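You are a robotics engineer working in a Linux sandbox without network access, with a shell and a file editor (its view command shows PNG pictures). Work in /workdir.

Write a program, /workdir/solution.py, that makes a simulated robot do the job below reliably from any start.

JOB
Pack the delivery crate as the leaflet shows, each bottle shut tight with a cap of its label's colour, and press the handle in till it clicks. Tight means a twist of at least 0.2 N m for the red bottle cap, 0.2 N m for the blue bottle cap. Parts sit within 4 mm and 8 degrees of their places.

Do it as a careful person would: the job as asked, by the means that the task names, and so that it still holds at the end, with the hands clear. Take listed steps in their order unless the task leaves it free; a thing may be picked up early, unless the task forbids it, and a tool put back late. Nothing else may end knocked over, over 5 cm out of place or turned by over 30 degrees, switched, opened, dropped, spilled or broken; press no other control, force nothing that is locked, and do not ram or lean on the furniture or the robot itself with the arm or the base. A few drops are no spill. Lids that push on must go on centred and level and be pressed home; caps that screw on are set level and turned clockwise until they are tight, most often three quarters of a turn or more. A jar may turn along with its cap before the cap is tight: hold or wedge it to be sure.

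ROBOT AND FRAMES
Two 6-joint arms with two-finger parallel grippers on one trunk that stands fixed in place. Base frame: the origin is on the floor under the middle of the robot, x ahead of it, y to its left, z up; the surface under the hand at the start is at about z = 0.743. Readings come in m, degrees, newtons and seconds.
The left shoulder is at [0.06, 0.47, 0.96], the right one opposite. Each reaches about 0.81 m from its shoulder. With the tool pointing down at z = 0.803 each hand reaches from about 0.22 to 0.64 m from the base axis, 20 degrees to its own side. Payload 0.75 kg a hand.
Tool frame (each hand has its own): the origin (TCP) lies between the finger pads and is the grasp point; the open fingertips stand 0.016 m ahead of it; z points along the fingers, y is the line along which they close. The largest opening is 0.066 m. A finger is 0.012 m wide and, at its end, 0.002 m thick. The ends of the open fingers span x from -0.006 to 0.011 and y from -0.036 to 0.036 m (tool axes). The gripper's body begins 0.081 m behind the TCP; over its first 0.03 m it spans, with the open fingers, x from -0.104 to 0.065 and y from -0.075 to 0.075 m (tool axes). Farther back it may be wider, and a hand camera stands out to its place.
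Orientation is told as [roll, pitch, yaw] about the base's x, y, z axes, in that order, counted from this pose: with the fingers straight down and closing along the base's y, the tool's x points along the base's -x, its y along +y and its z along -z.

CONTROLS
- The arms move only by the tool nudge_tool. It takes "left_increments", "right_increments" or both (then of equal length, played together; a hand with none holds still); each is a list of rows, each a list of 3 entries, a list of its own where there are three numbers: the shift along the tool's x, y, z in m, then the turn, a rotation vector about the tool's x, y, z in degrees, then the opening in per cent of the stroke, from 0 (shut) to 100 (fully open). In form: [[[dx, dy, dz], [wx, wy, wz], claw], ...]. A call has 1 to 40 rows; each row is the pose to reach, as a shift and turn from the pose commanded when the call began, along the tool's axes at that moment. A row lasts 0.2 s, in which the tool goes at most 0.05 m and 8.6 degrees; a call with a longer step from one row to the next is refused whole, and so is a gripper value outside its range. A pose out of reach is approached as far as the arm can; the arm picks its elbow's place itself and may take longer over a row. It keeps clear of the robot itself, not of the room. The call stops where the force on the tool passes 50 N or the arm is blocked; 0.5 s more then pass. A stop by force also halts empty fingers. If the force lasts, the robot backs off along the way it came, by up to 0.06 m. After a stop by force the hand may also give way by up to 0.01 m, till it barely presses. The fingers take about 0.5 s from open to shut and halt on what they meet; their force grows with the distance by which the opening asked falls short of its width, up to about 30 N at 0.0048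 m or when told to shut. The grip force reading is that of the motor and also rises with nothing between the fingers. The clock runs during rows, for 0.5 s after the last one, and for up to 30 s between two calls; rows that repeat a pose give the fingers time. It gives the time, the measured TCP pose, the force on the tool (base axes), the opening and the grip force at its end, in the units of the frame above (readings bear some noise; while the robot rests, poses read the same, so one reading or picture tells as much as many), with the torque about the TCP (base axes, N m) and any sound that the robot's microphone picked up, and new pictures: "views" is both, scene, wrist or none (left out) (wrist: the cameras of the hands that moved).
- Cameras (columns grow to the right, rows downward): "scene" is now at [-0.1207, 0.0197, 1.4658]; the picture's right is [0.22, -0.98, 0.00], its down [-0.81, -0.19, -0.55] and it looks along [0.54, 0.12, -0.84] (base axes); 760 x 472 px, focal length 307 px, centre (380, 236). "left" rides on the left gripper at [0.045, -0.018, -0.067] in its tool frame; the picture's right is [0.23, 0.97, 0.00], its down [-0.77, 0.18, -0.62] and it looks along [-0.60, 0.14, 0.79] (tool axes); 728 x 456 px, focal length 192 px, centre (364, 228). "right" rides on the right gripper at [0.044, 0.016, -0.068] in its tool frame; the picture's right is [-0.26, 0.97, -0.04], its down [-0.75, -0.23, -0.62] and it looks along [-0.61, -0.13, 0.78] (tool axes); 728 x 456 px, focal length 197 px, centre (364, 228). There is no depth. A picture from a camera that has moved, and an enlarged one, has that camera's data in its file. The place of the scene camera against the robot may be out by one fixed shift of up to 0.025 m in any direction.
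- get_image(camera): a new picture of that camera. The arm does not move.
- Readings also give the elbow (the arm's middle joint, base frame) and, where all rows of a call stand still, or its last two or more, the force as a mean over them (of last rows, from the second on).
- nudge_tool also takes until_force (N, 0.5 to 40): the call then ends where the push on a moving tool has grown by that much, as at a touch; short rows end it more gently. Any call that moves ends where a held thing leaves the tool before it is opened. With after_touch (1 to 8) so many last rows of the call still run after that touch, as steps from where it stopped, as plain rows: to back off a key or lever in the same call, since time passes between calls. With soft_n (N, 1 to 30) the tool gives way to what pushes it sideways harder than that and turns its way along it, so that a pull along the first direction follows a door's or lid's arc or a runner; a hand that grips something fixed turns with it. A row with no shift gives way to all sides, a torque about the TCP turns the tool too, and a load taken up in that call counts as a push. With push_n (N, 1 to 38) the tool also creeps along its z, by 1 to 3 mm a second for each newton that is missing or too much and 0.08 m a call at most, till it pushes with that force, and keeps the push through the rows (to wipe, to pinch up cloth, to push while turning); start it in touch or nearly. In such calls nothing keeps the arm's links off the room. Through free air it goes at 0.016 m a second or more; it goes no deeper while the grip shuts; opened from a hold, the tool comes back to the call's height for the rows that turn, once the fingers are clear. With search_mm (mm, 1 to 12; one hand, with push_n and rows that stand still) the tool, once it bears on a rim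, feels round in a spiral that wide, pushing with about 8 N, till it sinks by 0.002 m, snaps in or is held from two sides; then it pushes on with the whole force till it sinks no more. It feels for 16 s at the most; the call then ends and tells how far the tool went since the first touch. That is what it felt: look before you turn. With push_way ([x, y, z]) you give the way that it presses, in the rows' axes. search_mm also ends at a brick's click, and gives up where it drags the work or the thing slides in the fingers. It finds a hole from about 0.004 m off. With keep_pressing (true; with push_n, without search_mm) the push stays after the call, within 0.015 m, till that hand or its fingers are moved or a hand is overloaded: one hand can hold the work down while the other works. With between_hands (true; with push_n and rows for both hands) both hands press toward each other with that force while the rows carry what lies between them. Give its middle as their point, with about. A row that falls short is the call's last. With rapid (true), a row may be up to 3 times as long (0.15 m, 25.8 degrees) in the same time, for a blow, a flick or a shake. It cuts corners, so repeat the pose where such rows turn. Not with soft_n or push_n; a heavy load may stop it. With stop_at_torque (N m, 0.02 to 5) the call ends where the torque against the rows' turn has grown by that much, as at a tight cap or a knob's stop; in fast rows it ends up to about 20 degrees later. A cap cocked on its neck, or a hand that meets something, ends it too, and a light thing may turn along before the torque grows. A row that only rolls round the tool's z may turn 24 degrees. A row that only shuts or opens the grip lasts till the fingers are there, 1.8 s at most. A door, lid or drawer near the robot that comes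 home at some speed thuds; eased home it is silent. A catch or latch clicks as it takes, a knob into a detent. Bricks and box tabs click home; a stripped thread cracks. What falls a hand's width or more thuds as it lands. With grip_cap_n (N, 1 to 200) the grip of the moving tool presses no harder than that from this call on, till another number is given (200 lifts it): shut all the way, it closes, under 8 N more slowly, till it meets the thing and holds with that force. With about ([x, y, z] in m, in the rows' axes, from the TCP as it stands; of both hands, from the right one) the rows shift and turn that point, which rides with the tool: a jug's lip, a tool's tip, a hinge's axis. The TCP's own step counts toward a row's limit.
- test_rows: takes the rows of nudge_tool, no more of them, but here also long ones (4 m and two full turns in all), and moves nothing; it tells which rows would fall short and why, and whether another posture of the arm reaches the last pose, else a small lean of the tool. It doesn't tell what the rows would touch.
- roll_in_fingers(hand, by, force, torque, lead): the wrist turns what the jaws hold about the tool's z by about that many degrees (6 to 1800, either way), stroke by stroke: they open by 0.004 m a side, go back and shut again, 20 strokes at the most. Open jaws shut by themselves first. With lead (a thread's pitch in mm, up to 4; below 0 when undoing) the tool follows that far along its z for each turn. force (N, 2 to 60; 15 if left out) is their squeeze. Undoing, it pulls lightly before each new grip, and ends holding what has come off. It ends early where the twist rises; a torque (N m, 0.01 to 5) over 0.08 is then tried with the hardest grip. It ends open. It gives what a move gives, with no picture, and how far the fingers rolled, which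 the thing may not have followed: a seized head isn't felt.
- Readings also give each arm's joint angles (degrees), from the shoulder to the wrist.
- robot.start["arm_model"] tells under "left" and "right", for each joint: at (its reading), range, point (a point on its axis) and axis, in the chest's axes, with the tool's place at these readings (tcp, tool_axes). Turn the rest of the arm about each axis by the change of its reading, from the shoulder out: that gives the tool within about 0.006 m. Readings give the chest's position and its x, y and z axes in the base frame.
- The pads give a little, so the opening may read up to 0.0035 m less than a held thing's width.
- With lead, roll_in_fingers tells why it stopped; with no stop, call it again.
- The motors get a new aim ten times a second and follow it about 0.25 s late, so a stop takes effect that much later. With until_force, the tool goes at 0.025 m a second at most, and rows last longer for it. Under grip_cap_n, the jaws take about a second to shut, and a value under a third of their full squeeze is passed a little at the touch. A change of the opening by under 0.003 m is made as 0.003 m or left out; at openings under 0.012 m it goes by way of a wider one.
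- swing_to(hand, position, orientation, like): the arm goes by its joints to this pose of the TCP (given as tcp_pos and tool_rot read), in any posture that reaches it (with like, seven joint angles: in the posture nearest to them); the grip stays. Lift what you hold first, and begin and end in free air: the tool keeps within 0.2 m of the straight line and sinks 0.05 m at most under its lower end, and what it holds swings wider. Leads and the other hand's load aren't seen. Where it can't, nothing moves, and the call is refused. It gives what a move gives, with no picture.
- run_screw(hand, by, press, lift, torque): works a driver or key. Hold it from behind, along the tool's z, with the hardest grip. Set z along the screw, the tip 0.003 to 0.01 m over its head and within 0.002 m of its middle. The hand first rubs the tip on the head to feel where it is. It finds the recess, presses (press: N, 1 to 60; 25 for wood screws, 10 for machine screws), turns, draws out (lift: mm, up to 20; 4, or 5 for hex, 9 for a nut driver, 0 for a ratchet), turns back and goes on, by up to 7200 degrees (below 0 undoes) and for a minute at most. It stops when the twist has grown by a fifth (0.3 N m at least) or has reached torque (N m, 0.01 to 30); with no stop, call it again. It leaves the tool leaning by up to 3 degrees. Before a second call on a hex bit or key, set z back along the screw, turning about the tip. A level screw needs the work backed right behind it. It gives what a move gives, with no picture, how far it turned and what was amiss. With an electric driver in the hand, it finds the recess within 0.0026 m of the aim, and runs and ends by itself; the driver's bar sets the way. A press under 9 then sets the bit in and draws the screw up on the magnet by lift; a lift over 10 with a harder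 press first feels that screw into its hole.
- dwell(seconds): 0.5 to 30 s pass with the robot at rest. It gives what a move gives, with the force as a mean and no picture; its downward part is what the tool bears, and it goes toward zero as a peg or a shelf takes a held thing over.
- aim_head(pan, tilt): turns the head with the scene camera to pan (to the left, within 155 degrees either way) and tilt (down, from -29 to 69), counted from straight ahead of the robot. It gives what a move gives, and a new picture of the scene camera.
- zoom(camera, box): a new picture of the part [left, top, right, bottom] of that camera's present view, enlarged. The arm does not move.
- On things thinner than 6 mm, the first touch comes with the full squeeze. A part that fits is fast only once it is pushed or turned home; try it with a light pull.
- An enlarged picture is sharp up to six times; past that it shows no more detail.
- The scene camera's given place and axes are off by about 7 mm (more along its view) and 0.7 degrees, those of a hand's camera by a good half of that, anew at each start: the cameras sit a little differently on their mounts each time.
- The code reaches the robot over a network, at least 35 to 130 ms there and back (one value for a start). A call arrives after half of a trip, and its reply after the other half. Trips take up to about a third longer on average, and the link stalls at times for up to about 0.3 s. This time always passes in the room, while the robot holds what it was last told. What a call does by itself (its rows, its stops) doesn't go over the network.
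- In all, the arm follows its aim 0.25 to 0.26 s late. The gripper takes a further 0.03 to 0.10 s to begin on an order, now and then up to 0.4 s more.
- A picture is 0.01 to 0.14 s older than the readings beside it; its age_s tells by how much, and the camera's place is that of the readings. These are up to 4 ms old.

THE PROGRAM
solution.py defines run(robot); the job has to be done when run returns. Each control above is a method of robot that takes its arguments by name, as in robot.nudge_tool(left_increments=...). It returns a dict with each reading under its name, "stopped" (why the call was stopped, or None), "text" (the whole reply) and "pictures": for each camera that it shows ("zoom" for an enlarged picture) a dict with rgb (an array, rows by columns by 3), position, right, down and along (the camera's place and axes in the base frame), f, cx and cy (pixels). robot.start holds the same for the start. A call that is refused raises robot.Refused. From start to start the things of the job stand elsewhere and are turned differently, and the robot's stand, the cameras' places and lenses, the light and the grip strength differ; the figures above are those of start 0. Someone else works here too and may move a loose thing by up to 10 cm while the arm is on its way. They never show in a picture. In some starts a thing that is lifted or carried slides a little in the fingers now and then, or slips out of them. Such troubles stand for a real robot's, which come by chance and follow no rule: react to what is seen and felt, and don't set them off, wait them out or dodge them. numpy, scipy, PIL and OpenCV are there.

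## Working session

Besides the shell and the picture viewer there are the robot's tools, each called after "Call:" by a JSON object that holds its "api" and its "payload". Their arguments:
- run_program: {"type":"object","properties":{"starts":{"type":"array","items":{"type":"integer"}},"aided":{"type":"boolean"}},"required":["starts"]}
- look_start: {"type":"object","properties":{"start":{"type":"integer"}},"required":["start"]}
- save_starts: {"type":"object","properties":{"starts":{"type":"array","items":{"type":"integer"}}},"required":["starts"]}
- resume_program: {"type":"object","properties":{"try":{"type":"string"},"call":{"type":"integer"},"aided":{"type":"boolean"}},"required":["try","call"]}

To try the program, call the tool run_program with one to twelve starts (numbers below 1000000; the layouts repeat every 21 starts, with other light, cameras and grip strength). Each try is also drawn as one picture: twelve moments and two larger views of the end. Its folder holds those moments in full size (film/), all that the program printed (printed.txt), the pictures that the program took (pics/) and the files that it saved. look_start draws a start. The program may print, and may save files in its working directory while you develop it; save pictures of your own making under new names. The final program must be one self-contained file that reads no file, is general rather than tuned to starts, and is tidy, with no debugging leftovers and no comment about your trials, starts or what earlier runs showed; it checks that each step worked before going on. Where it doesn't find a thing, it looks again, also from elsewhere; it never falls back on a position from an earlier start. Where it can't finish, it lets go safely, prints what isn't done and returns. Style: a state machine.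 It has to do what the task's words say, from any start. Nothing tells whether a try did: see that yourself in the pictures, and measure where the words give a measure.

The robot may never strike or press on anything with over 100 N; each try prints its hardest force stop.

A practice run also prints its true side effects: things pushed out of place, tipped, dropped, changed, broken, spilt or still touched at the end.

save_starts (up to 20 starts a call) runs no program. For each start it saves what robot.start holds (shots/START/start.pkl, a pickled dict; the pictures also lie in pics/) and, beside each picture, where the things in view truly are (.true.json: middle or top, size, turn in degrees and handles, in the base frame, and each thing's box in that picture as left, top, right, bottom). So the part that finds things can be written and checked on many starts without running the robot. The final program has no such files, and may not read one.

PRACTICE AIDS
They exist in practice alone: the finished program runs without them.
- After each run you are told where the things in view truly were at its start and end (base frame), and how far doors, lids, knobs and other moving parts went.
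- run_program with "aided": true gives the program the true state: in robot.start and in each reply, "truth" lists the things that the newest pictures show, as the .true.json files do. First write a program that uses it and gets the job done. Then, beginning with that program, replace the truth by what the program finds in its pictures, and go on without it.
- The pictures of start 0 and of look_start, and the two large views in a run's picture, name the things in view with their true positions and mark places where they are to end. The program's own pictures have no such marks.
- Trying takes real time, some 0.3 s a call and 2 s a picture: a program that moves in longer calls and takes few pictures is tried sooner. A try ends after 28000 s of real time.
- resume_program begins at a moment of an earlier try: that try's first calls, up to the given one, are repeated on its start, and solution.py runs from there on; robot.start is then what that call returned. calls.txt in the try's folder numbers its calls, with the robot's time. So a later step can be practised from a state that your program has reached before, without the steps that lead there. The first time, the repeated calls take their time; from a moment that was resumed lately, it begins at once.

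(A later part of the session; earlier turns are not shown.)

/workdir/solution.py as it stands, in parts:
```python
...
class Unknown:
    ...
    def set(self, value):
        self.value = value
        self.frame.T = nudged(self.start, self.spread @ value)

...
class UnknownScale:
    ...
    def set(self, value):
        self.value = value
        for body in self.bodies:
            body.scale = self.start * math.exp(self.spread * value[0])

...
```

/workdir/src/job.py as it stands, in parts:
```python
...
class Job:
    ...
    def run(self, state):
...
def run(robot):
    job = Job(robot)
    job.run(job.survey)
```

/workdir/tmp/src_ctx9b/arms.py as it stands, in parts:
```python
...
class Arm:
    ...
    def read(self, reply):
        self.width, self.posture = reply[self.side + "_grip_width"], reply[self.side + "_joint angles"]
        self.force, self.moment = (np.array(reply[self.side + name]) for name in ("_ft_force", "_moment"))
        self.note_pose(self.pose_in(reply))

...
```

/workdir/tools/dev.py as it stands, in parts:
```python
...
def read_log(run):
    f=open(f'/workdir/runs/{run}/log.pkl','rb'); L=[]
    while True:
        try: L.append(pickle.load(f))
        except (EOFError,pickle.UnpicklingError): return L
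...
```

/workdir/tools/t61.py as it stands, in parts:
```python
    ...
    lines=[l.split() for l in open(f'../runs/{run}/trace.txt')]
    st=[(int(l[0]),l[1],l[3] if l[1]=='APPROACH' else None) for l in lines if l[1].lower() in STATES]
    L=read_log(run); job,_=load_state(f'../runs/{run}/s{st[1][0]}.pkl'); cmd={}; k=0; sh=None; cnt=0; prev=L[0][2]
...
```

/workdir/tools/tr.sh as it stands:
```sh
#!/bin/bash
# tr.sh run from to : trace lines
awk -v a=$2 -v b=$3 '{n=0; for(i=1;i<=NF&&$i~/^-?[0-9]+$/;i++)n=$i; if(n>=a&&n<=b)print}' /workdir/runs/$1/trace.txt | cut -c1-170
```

```bash
cd /workdir; bash tools/tr.sh 047_start3160 398 485 | grep -vE "PLAN|RECOVER|SEARCH|SETBACK" | sed -E 's/ +/ /g; s/stopped in.*left the tool.*/LEFT/' | cut -c1-110; grep -E "stroke|APPROACH" runs/047_start3160/trace.txt | sed -E 's/^([-0-9]+ )*([0-9]+) +/\2 /; s/APPROACH //; s/cost //; s/open [0-9]+ //; s/\(.*//' | tr '\n' '|'; bash tools/tr.sh 043_start2108 355 400 | grep -E "APPR|shut|fit" | cut -c1-90;  bash tools/tr.sh 043_start2108 590 632 | grep -E "APPR|shut|fit" | cut -c1-90
```

```text
399 fit 0.88 ok RB[-0.9 -0.7 -0.2 0 0 -0.1] off [-0.9 -0.7 0 0 0 -0.1]
402 APPROACH right BB cost 1.0 open 66 tilt 30 30 (48, 30.8, 10)
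410 fit 0.79 BB[-0.1 -1.7 -0.1 0 0 -1.7] 
410 GRASP
412 shut 27.2
413 !! LEFT
415 shut 0
430 !! found BB [658.0 -293.0 803.0] lean 0 
433 APPROACH right BB cost 1.0 open 66 tilt 30 30 (48, 30.8, 10)
439 fit 0.83 BB[0.3 0.6 0.9 0 0 -1.1] 
439 GRASP
441 shut 27.5
442 !! LEFT
444 shut 0
459 !! found BB [658.0 -292.0 803.0] lean 0 
462 APPROACH right BB cost 1.2 open 66 tilt 30 30 (48, 30.8, 10)
468 fit 0.86 BB[0.2 0.4 0.6 0 0 -1.0] 
468 GRASP
470 shut 27.9
475 fit 0.89 BB[-0.1 -1.0 0 -0.1 0.5 0.2] 
475 BRING
476 move off [5.2 3.5 72.5 0.3 -0.3 0.6] F [-6 -6 -4] w 27.5
476 ENTER
480 fit 0.79 ok off [5.1 3.5 72.8 0.1 -0.3 0.5]
481 move off [0.6 2.1 66.9 0 0 0.4] F [6 7 -2] w 27.5
482 move off [-0.1 0.5 59.4 0.1 0 0.3] F [0 0 -1] w 27.5
483 move off [-0.4 0.9 44.2 0.3 0.1 0.2] F [0 -1 -2] w 27.5
56 left LD 3.8 tilt 10 24 air|71 right LD 0 tilt 20 30 |117 left SD 2.0 tilt 20 20 |163 left SD 1.8 tilt 20 20 |206 right IP 3.1 tilt 30 30 |251 right RB 2.4 tilt 30 30 table|282 right IP 8.0 tilt 50 50 table|313 left IP 1.6 tilt 20 20 |358 left RB 1.6 tilt 40 40 |402 right BB 1.0 tilt 30 30 |433 right BB 1.0 tilt 30 30 |462 right BB 1.2 tilt 30 30 |505 left BB 1.1 tilt 30 30 |550 left RB 1.5 tilt 30 30 |593 left RC 2.4 tilt 35 35 |631 stroke left tilt 40 70|758 right BC 1.9 tilt 25 25 |798 stroke right tilt 25 80|915 right BC 1.8 tilt 20 20 |953 stroke right tilt 20 100|1066 left RC 1.7 tilt 20 20 |1106 stroke left tilt 20 100|1210 right H 6.0 tilt 30 40 air|1226 left H 0 tilt 46 41 |358 APPROACH left BB cost 1.1 open 66 tilt 30 30 (48, 30.8, 10)
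364 fit 0.70 ok BB[0.3 0 -0.1 0 0 -1.5] 
366 shut 27.2
369 shut 0
389 APPROACH left BB cost 1.1 open 66 tilt 30 30 (48, 30.8, 10)
395 fit 0.80 ok 
397 shut 27.4
596 fit 0.68 ok 
598 shut 27.2
601 shut 0
619 APPROACH left RB cost 0.4 open 66 tilt 10 10 (-48, -30.8, 10)
625 fit 0.68 ok 
627 shut 27.0
632 fit 0.84 ok RB[-0.1 -1.6 -0.3 -0.6 -0.2 -0.9] 
```

```bash
cd /workdir/tools; export OMP_NUM_THREADS=1; cat > t77.py <<'E'
from dev import *
import glob,re
for d in sorted(glob.glob('/workdir/runs/0[34][347]_start*')):
    tr=open(d+'/trace.txt').read(); run=d.split('/')[-1]
    ns=[int(x) for x in re.findall(r'(\d+) !! +stopped in row \d+ .{4,5}. hand.: the held',tr)]
    if not ns or not os.path.exists(d+'/s0.pkl'): continue
    L=read_log(run)
    for n in ns:
        c,k,r=L[n]; side='left' if 'left_increments' in k else 'right'; p=[x for x in L[:n] if side+'_grip_width' in x[2]][-1][2]
        what=re.findall(r'(\d+) APPROACH \w+ (\w+)',tr); what=[w for m,w in what if int(m)<n][-1]
        print(run[4:],n,what,'rows',len(k[side+'_increments']),r['stopped'][11:17],'w %.1f>%.1f'%(p[side+'_grip_width']*1e3,r[side+'_grip_width']*1e3),'grip',p[side+'_grasp_force'],r[side+'_grasp_force'],'dz %.0f'%((r[side+'_tcp_pos'][2]-p[side+'_tcp_pos'][2])*1e3),'dt %.1f'%(r['time']-p['time']))
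E
python3 t77.py
```

```text
start15 332 RB rows 3 row 3  w 26.0>0.0 grip 32.7 25.5 dz 30 dt 1.3
start17 466 BB rows 17 row 9  w 27.3>0.0 grip 33.0 24.1 dz 67 dt 4.0
start2108 115 LD rows 4 row 4  w 5.1>0.0 grip 33.0 25.0 dz -17 dt 2.6
start2108 367 BB rows 3 row 3  w 27.2>0.0 grip 32.8 25.7 dz 34 dt 1.3
start2108 599 RB rows 3 row 3  w 27.2>0.0 grip 32.9 23.8 dz 31 dt 1.5
start3156 905 H rows 21 row 4  w 17.9>0.0 grip 33.1 23.2 dz 67 dt 2.1
start3160 413 BB rows 3 row 3  w 27.2>0.0 grip 30.5 21.9 dz 33 dt 1.4
start3160 442 BB rows 3 row 3  w 27.5>0.0 grip 29.9 21.2 dz 36 dt 1.7
start3165 1095 H rows 18 row 7  w 6.8>0.0 grip 31.5 24.2 dz 92 dt 3.0
```

```bash
cd /workdir && cat build.sh && ./build.sh && wc solution.py && ls runs | tail -5 && df -h . | tail -1
```

```text
#!/bin/bash
# build.sh            -> final solution.py ; build.sh eN -> dev build with exp/rec.py and exp/eN.py
cd /workdir
cat $(for m in $(cat src/ORDER); do echo src/$m.py; done) > solution.py
if [ -n "$1" ]; then cat exp/rec.py tools/common.py >> solution.py; for e in "$@"; do cat exp/$e.py >> solution.py; done; fi
python3 -m py_compile solution.py && wc -l solution.py
2292 solution.py
  2292  14230 118395 solution.py
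047_start3156
047_start3160
047_start3163
047_start3165
047_start3169
/dev/vda        252G   32G   50G  39% /
```

```bash
cd /workdir && grep -n -i -E "truth|pickle|open\(|imwrite|\.save\(|debug|start [0-9]|trial|earlier run|TODO|XXX" solution.py | head -30; python3 -m pyflakes solution.py 2>&1 | head; sed -n 1,420p solution.py
```

```text
602:        """For sets of trial places of the points: from 0 to 1, how well they follow the picture's edges."""
794:        trials, witnesses = [], sharpest(pictures, spot)
800:            trials.append((seek(body, spread, seekers, [body], scene, 400, spot), body))
801:        for score, body in sorted(trials, key=lambda trial: -trial[0])[:2]:
1271:            witnesses, trials = sharpest(pictures, spot, 7), []
1274:                trials += [tried(T @ upright(0, 0, 0, turn), rest is not None) for turn in (0, math.pi / 4)[:1 + (shape.symmetry == 4)]]
1275:            for k in range(8 * bool(trials)):
1276:                trials.sort(key=lambda trial: -trial[0])
1277:                if 0.35 < trials[0][0] < 0.68:
1278:                    body, step = trials[k % 2][1], self.random.normal(size=6) * loose(7 * MM, 8 * DEG)
1279:                    trials.append(tried(nudged(pose(body.middle), step) @ shifted(body.pose, -body.middle), False))
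1280:            found = sorted(found + trials, key=lambda trial: -trial[0])
1287:        spread, trials = sliding(4 * MM, 6 * DEG, 2 * MM) if flat else loose(4 * MM, 6 * DEG), []
1293:            trials.append((share * length / (length + 15), cue, body.T))
1295:        share, _, body.T = max(trials, key=lambda trial: trial[abs(trials[0][0] - trials[1][0]) < 0.1])
1475:        trials = [rated(0.01), *fitted(thing.T, 0)]
1477:            if max(share for _, share, _ in trials) < doubtful:
1478:                thing.T = trials[0][2]
1481:                trials += [trial for trial in fitted(thing.T, 0.032 * width) if trial[1] > 0.52]
1482:        _, share, thing.T = max(trials, key=lambda trial: trial[0])
python3.13: No module named pyflakes
import collections
import contextlib
import functools
import itertools
import math
from dataclasses import dataclass, field

import cv2
import numpy as np
from scipy import ndimage
from scipy.spatial import ConvexHull
from scipy.spatial.transform import Rotation
from scipy.stats import qmc

# ---------------------------------------------------------------- geometry

MM = 1e-3
DEG = math.pi / 180
X, Y, Z = np.eye(3)


def unit(v):
    v = np.asarray(v, float)
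    return v / np.maximum(np.linalg.norm(v, axis=-1, keepdims=True), 1e-12)


def norm(v):
    return float(np.linalg.norm(v))


def wrap(angle, period=2 * math.pi):
    return (angle + period / 2) % period - period / 2


def rot(vector):
    return cv2.Rodrigues(np.asarray(vector, float))[0]


def rotvec(matrix):
    return Rotation.from_matrix(matrix).as_rotvec()


def pose(position=(0, 0, 0), rotation=None):
    T = np.eye(4)
    T[:3, 3] = position
    if rotation is not None:
        T[:3, :3] = rotation
    return T


def upright(x, y, z, yaw):
    return pose((x, y, z), rot(Z * yaw))


def yaw_of(T):
    return math.atan2(T[1, 0], T[0, 0])


def lean_of(T):
    return math.acos(min(1.0, max(-1.0, T[2, 2])))


def inverse(T):
    return pose(-T[:3, :3].T @ T[:3, 3], T[:3, :3].T)


def apply(T, points):
    return np.asarray(points, float) @ T[:3, :3].T + T[:3, 3]


def shifted(T, shift):
    return pose(T[:3, 3] + shift, T[:3, :3])


def nudged(T, step):
    """T shifted by step[:3] and turned about its own origin by step[3:], in the outer axes."""
    return pose(T[:3, 3] + step[:3], rot(step[3:]) @ T[:3, :3])


def step_to(A, B):
    """The step for which nudged(A, step) is B."""
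    return np.r_[B[:3, 3] - A[:3, 3], rotvec(B[:3, :3] @ A[:3, :3].T)]


# ---------------------------------------------------------------- kinematics

TOOL_DOWN = np.diag([-1.0, 1.0, -1.0])
UPPER_ARM, FOREARM, HAND = 0.30594, 0.300, 0.1997
ELBOW_OFFSET = 11.31 * DEG
JOINT_LOW = np.array([-110, -60, 25, -130, 12, -168]) * DEG
JOINT_HIGH = np.array([110, 69, 170, 130, 122, 168]) * DEG


def tool_pose(position, angles):
    return pose(position, Rotation.from_euler("xyz", angles, degrees=True).as_matrix() @ TOOL_DOWN)


def tool_angles(T):
    return Rotation.from_matrix(T[:3, :3] @ TOOL_DOWN).as_euler("xyz", degrees=True)


def tool_axes(heading, tilt=0.0):
    """Fingers closing level, pointing down but for a tilt toward the heading."""
    return rot(Z * heading) @ rot(-Y * tilt) @ TOOL_DOWN


def forward(shoulder, q):
    """Tool pose, joint axes and points on them, for joint angles counted as on the right arm."""
    R = rot(Z * q[0])
    side = R[:, 1]
    elbow = shoulder + R @ rot(Y * (q[1] + ELBOW_OFFSET))[:, 2] * UPPER_ARM
    R = R @ rot(Y * (q[1] + q[2]))
    along = R[:, 2]
    wrist = elbow + along * FOREARM
    R = R @ rot(Z * q[3]) @ rot(Y * q[4])
    axes = np.array([Z, side, side, along, R[:, 1], R[:, 2]])
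    points = np.array([shoulder, shoulder, elbow, wrist, wrist, wrist])
    return pose(wrist + R[:, 2] * HAND, R @ rot(Z * q[5])), axes, points


def jacobian(shoulder, q):
    T, axes, points = forward(shoulder, q)
    return np.vstack([np.cross(axes, T[:3, 3] - points).T, axes.T])


def joints_for(shoulder, T):
    """Elbow-up joint angles for one or many tool poses; the arm is stretched where they are out of reach."""
    x, y, z = np.moveaxis(T[..., :3, 3] - T[..., :3, 2] * HAND - shoulder, -1, 0)
    bend = np.arccos(np.clip((x * x + y * y + z * z - UPPER_ARM ** 2 - FOREARM ** 2) / (2 * UPPER_ARM * FOREARM), -1, 1))
    heading = np.arctan2(y, x)
    slope = np.arctan2(np.hypot(x, y), z) + np.arctan2(UPPER_ARM * np.sin(bend), FOREARM + UPPER_ARM * np.cos(bend))

    def turned(u, v, angle):
        cos, sin = np.cos(angle)[..., None], np.sin(angle)[..., None]
        return cos * u + sin * v, cos * v - sin * u

    ahead, side = turned(T[..., 0, :3], T[..., 1, :3], heading)
    along, across = turned(T[..., 2, :3], ahead, slope)
    return np.stack([heading, slope - bend - ELBOW_OFFSET, bend + ELBOW_OFFSET, np.arctan2(side[..., 2], across[..., 2]),
                     np.arccos(np.clip(along[..., 2], -1, 1)), np.arctan2(along[..., 1], -along[..., 0])], axis=-1)


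class Linkage:
    """An arm's true geometry: errors of the joints' zeros, of the shoulder's place and of the tool's."""

    SPREAD = np.r_[np.array([0.8, 0.4, 0.4, 2.2, 2, 2.2]) * DEG, np.array([7, 2.5, 1.5, 0.3, 0.3, 0.3]) * MM, [0.15 * DEG] * 3]

    def __init__(self, shoulder):
        self.shoulder, self.errors = np.asarray(shoulder, float), np.zeros(len(self.SPREAD))

    @property
    def base(self):
        return self.shoulder + self.errors[6:9]

    def tool(self, q, errors=None):
        e = self.errors if errors is None else errors
        return forward(self.shoulder + e[6:9], q + e[:6])[0] @ pose(e[9:12], rot(e[12:]))

    def joints(self, T):
        e = self.errors
        return joints_for(self.base, T @ inverse(pose(e[9:12], rot(e[12:])))) - e[:6]


# ---------------------------------------------------------------- shapes

GREEN, WOOD, RED, BLUE, CYAN, BROWN, GREY, YELLOW, BLACK, DARK, OPAQUE, CLEAR = range(12)


class Solid:
    """A convex piece of one colour, given by its corners in mm.

    OPAQUE pieces only hide what is behind them, CLEAR ones only take up room."""

    def __init__(self, corners, colour, traced=True):
        self.corners = np.asarray(corners, float) * MM
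        self.colour = colour
        self.traced = traced and colour < OPAQUE
        self.middle = (self.corners.min(0) + self.corners.max(0)) / 2
        self.radius = np.linalg.norm(self.corners - self.middle, axis=1).max()
        hull = ConvexHull(self.corners)
        planes, face = np.unique(np.round(hull.equations, 6) + 0.0, axis=0, return_inverse=True)
        self.normals, self.offsets = planes[:, :3], -planes[:, 3]
        self.edges = []
        for i, (triangle, others) in enumerate(zip(hull.simplices, hull.neighbors)):
            for k, j in enumerate(others):
                sides = self.normals[face[i]], self.normals[face[j]]
                if j > i and sides[0] @ sides[1] < 0.99999:
                    self.edges.append((*self.corners[np.delete(triangle, k)], *sides))

    def edge_points(self, spacing):
        """Rows of point, direction of its edge and the normals of the two faces there."""
        rows = []
        for a, b, n1, n2 in self.edges:
            count = max(1, round(norm(b - a) / spacing))
            rows += [(a + (b - a) * (k + 0.5) / count, unit(b - a), n1, n2) for k in range(count)]
        return np.array(rows)


class Shape:
    """A rigid set of solids with its origin in the middle of its foot."""

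    def __init__(self, name, solids, symmetry=1, colour=WOOD, mass=0.02):
        self.name, self.solids, self.symmetry, self.colour, self.mass = name, solids, symmetry, colour, mass
        self.corners = np.vstack([s.corners for s in solids])
        self.low, self.high = self.corners.min(0), self.corners.max(0)
        self.middle, self.radius = (self.low + self.high) / 2, norm(self.high - self.low) / 2
        self.normals, self.offsets = np.vstack([s.normals for s in solids]), np.hstack([s.offsets for s in solids])
        self.core = np.array([s.middle for s in solids])
        self.first_faces = np.cumsum([0] + [len(s.offsets) for s in solids[:-1]])
        traced = [(s.edge_points(2 * MM), s.colour) for s in solids if s.traced]
        self.trace = np.vstack([np.zeros((0, 4, 3))] + [rows for rows, _ in traced])
        self.trace_colour = np.array([colour for rows, colour in traced for _ in rows], int)
        skin = np.vstack([self.corners] + [s.edge_points(5 * MM)[:, 0] for s in solids])
        self.skin = skin[np.unique(np.round(skin / (4 * MM)), axis=0, return_index=True)[1]]
        points = qmc.scale(qmc.Halton(3, scramble=False).random(1200), self.low, self.high)
        inside = np.array([(points @ s.normals.T < s.offsets).all(1) & (s.colour < OPAQUE) for s in solids])
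        rows = np.flatnonzero(inside.any(0))[:100]
        self.flesh, self.flesh_colour = points[rows], np.array([solids[k].colour for k in inside.argmax(0)[rows]], int)


def span(extent):
    return (-extent / 2, extent / 2) if np.isscalar(extent) else extent


def box(x, y, z):
    return list(itertools.product(span(x), span(y), span(z)))


def plate(x, y, z):
    return list(itertools.product(span(x), span(y), [z]))


def ring(diameter, z, sides=40):
    return [(diameter / 2 * math.cos(a), diameter / 2 * math.sin(a), z)
            for a in np.arange(sides) * 2 * math.pi / sides]


def rounded_square(side, radius, z):
    core = side / 2 - radius
    return [(i * (core + radius * math.cos(a)), j * (core + radius * math.sin(a)), z)
            for i in (-1, 1) for j in (-1, 1) for a in np.linspace(0, math.pi / 2, 6)]


FLOOR, RIM = 10, 64.2


def crate_shape():
    wall = (FLOOR, RIM)
    solids = [Solid(box(173.8, 139.8, (0, FLOOR)), WOOD)]
    for s, colour in ((-1, RED), (1, BLUE)):
        solids += [Solid(box(159.6, (62.3 * s, 69.9 * s), wall), WOOD),
                   Solid(box(27.2, (58.5 * s, 62.3 * s), wall), WOOD),
                   Solid(box((79.8 * s, 86.9 * s), 139.8, wall), colour),
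                   Solid(box((97 * s, 101 * s), 29, (24, 57)), OPAQUE)]
        for t in (-1, 1):
            solids += [Solid(box((75.8 * s, 79.8 * s), (3.4 * t, 62.3 * t), wall), colour),
                       Solid(box((20.3 * t, 75.8 * t), (58.5 * s, 62.3 * s), wall), WOOD),
                       Solid(box((86.9 * s, 97 * s), (10.6 * t, 14.5 * t), (24, 57)), OPAQUE)]
    return Shape("crate", solids)


def bottle_shape(name, label, drink):
    def body(side, *heights):
        return [corner for z in heights for corner in rounded_square(side, 8.3, z)]

    brim = rounded_square(45.5, 16, 106)
    return Shape(name, [Solid(body(51, 3.5, 55), drink), Solid(body(53.7, 55, 92.1), label),
                        Solid(body(53.3, 92.1) + rounded_square(48, 9, 98) + brim, drink),
                        Solid(brim + ring(35, 115, 16), drink, traced=False),
                        Solid(body(53.7, 0, 55), CLEAR),
                        Solid(ring(30, 115, 16) + ring(30, 137.7, 16), CLEAR)], symmetry=4, colour=label, mass=0.265)


def cap_shape(name, colour):
    return Shape(name, [Solid(ring(35.4, 0) + ring(35.4, 16.1), colour)], symmetry=0, colour=colour)


def handle_shape():
    bar = [(x, y, 161.3 + z) for x in (-87.6, 87.6) for y, z, _ in ring(19.7, 0, 24)]
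    legs = [Solid(box((87.6 * s, 96.1 * s), 19.6, (0.6, 174)), WOOD) for s in (-1, 1)]
    return Shape("handle", legs + [Solid(bar, BROWN)], symmetry=2)


def finger_shape(s):
    """The finger on the side s of the tool's y, with the jaws shut."""
    tip = plate((-1.8, 8.0), (0.1 * s, 1.7 * s), 16)
    waist = plate((-17.7, 16.9), (4.5 * s, 21.6 * s), -28.6)
    root = plate((-27.6, 34.4), (5 * s, 30 * s), -52)
    return Shape("finger", [Solid(tip + waist, BLACK), Solid(waist + root, OPAQUE),
                            Solid(root + plate((-30, 29), (6 * s, 30 * s), -84), OPAQUE)])


CRATE = crate_shape()
LONG_DIVIDER = Shape("long divider", [Solid(box(157.6, 6, (0, 23.7)), WOOD), Solid(box(27.1, 6, (23.7, 48)), WOOD)]
                     + [Solid(box((20.4 * s, 78.8 * s), 6, (23.7, 48)), WOOD) for s in (-1, 1)], symmetry=2)
SHORT_DIVIDER = Shape("short divider", [Solid(box(123.6, 6, (24.1, 48)), WOOD)]
                      + [Solid(box((3.4 * s, 61.8 * s), 6, (0, 24.1)), WOOD) for s in (-1, 1)], symmetry=2)
DIVIDERS = LONG_DIVIDER, SHORT_DIVIDER
STAND = Shape("stand", [Solid(box(80, 103.6, (0, 5.5)), WOOD)]
              + [Solid(box(80, (y + 3.8 * s, y + 11.6 * s), (5.5, 18.8)), WOOD) for y in (-40, 0, 40) for s in (-1, 1)],
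              symmetry=2)
ICE_PACK = Shape("ice pack", [Solid(box(53.6, 25.6, (0, 85.7)) + plate(47.8, 20, 89.3), CYAN),
                              Solid(ring(12, 89.3, 12) + ring(12, 96, 12), GREY)], symmetry=2, colour=CYAN)
BOTTLE = {RED: bottle_shape("red bottle", RED, DARK), BLUE: bottle_shape("blue bottle", BLUE, WOOD)}
CAP = {RED: cap_shape("red cap", RED), BLUE: cap_shape("blue cap", BLUE)}
HANDLE = handle_shape()
FINGERS = {s: finger_shape(s) for s in (-1, 1)}
PALM = Shape("palm", [Solid(box((-32, 36), 156, (-118, -80)), OPAQUE),
                      Solid(box((-108, -30), 50, (-152, -94)), OPAQUE),
                      Solid(box((-34, 24), 60, (-225, -118)), OPAQUE)])
LENS_HOUSING = Shape("camera", [Solid(box(22, 22, (-24, -1)), OPAQUE)])
LIMB = Shape("limb", [Solid(box(64, 80, (-20, 320)), OPAQUE)])
PLATFORM = Shape("platform", [Solid(box((-300, 170), 1160, (800, 840)), OPAQUE)])


# ---------------------------------------------------------------- frames and pictures

class Frame:
    """A pose T in its parent's frame (in the base frame if it has no parent)."""

    def __init__(self, T, parent=None):
        self.T, self.parent = T, parent

    @property
    def pose(self):
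        return self.T if self.parent is None else self.parent.pose @ self.T

    def put(self, T, parent=None):
        """Set the pose in the base frame, and ride on parent from now on."""
        self.T, self.parent = (T if parent is None else inverse(parent.pose) @ T), parent

    def rides_on(self, frame):
        return self is frame or (self.parent is not None and self.parent.rides_on(frame))


class Body(Frame):
    def __init__(self, shape, T, parent=None, scale=1.0):
        super().__init__(T, parent)
        self.shape, self.scale = shape, scale

    def point(self, local):
        return apply(self.pose, np.asarray(local) * self.scale)

    @property
    def middle(self):
        return self.point(self.shape.middle)

    @property
    def radius(self):
        return self.shape.radius * self.scale

    @property
    def skin(self):
        return self.point(self.shape.skin)

    def distance(self, points, far=0.03):
        """How far each point lies outside of the body, at least; no more than far is told."""
        shape, local = self.shape, apply(inverse(self.pose), points) / self.scale
        near = np.all((local > shape.low - far) & (local < shape.high + far), axis=1)
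        result = np.full(len(local), far)
        if near.any():
            heights = np.maximum.reduceat(shape.normals @ local[near].T - shape.offsets[:, None], shape.first_faces)
            result[near] = np.minimum(far, self.scale * heights.min(0))
        return result

    def gap(self, other, far=0.03):
        if norm(self.middle - other.middle) > self.radius + other.radius + far:
            return far
        return min(self.distance(other.skin, far).min(), other.distance(self.skin, far).min())

    def overlaps(self, other):
        return self.gap(other) < -2 * MM or any(a.distance(b.point(b.shape.core)).min() < 0 for a, b in ((self, other), (other, self)))


# Each colour is a stretch between two points (log red/green, log blue/green), from shade to full light.
HUES = {GREEN: ((-0.14, -0.16), (-0.22, -0.20)), WOOD: ((0.12, -0.27), (0.28, -0.40)),
        RED: ((0.62, -0.05), (1.50, 0.0)), BLUE: ((-0.30, 0.36), (-0.65, 0.80)),
        CYAN: ((-0.36, 0.08), (-0.75, 0.14)), BROWN: ((0.30, -0.21), (0.46, -0.30)),
        GREY: ((0.0, 0.05), (0.02, -0.05)), YELLOW: ((0.05, -0.70), (0.35, -1.40))}


def colour_table():
    grid = np.stack(np.meshgrid(*[np.linspace(-2, 2, 201)] * 2, indexing="ij"), axis=-1)
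    gaps = []
    for a, b in np.array([HUES[c] for c in range(len(HUES))]):
        along = np.clip((grid - a) @ (b - a) / ((b - a) @ (b - a)), 0, 1)
        gaps.append(np.linalg.norm(grid - a - along[..., None] * (b - a), axis=-1))
    weights = np.exp((np.min(gaps, axis=0) - np.array(gaps)) / 0.04)
    shares = weights / weights.sum(0)
    shares[WOOD] += 0.6 * shares[BROWN]
    return np.concatenate([shares, 1 - shares[[GREEN]], np.ones_like(shares[:1]), np.zeros_like(shares[:2])]).astype(np.float32)


COLOUR_TABLE = colour_table()


def chroma(rgb):
    logs = np.log(rgb + 5.0)
    return logs[..., 0] - logs[..., 1], logs[..., 2] - logs[..., 1]


def camera_pose(data):
    axes = np.c_[data["right"], data["down"], data["along"]]
    return pose(data["position"], Rotation.from_matrix(axes).as_matrix())


class Picture:
    """A picture taken from the frame eye, with the robot's parts where they were at the time."""

    def __init__(self, data, eye, gains, robot_parts):
        self.eye, self.robot_parts, self.f = eye, robot_parts, data["f"]
        self.centre = np.array([data["cx"], data["cy"]]) - 0.5
        self.rgb = cv2.GaussianBlur(data["rgb"].astype(np.float32) * np.float32(gains), (0, 0), 0.7)
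        self.size = np.array(self.rgb.shape[1::-1])
        self.level = float(np.percentile(self.rgb[::8, ::8, 1], 85))
        self.maps = {}

    def colour_cast(self, table):
        """The gains that give the table its usual green."""
        points = np.array(list(itertools.product(np.linspace(0.25, 0.7, 30), np.linspace(-0.5, 0.5, 60), [table])))
```

```bash
cd /workdir && cat > tmp/unused.py <<'EOF'
import ast,re,collections
src=open('solution.py').read()
t=ast.parse(src)
names=collections.Counter(re.findall(r'[A-Za-z_][A-Za-z_0-9]*',src))
defs=set()
for n in ast.walk(t):
    if isinstance(n,(ast.FunctionDef,ast.ClassDef)): defs.add(n.name)
    elif isinstance(n,ast.Name) and isinstance(n.ctx,ast.Store): defs.add(n.id)
    elif isinstance(n,ast.Attribute) and isinstance(n.ctx,ast.Store): defs.add(n.attr)
    elif isinstance(n,ast.alias): defs.add(n.asname or n.name)
    elif isinstance(n,ast.arg): defs.add(n.arg)
print('used once:',sorted(d for d in defs if names[d]==1))
print('longest line',max(map(len,src.splitlines())))
EOF
python3 tmp/unused.py; OMP_NUM_THREADS=1 python3 -c "import solution; print(solution.run)"; grep -n "print(" solution.py; md5sum solution.py; cp solution.py tmp/solution_ctx10a.py; free -g | head -2; pgrep -af python | head
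```

```text
used once: ['field', 'yaw_of']
longest line 140
<function run at 0x7f327bbaad40>
1957:                print(f"{state.__name__}: {setback}")
2209:        print(f"the {cap.shape.name} is tight at {max(stiff):.2f} N m")
2233:        print("the handle has clicked in")
2287:        print("not done: " + ", ".join(undone) if undone else "the crate is packed")
2040f6e1d99c7f281f1ea7f19a364618  solution.py
               total        used        free      shared  buff/cache   available
Mem:               3           0           2           0           1           3
```

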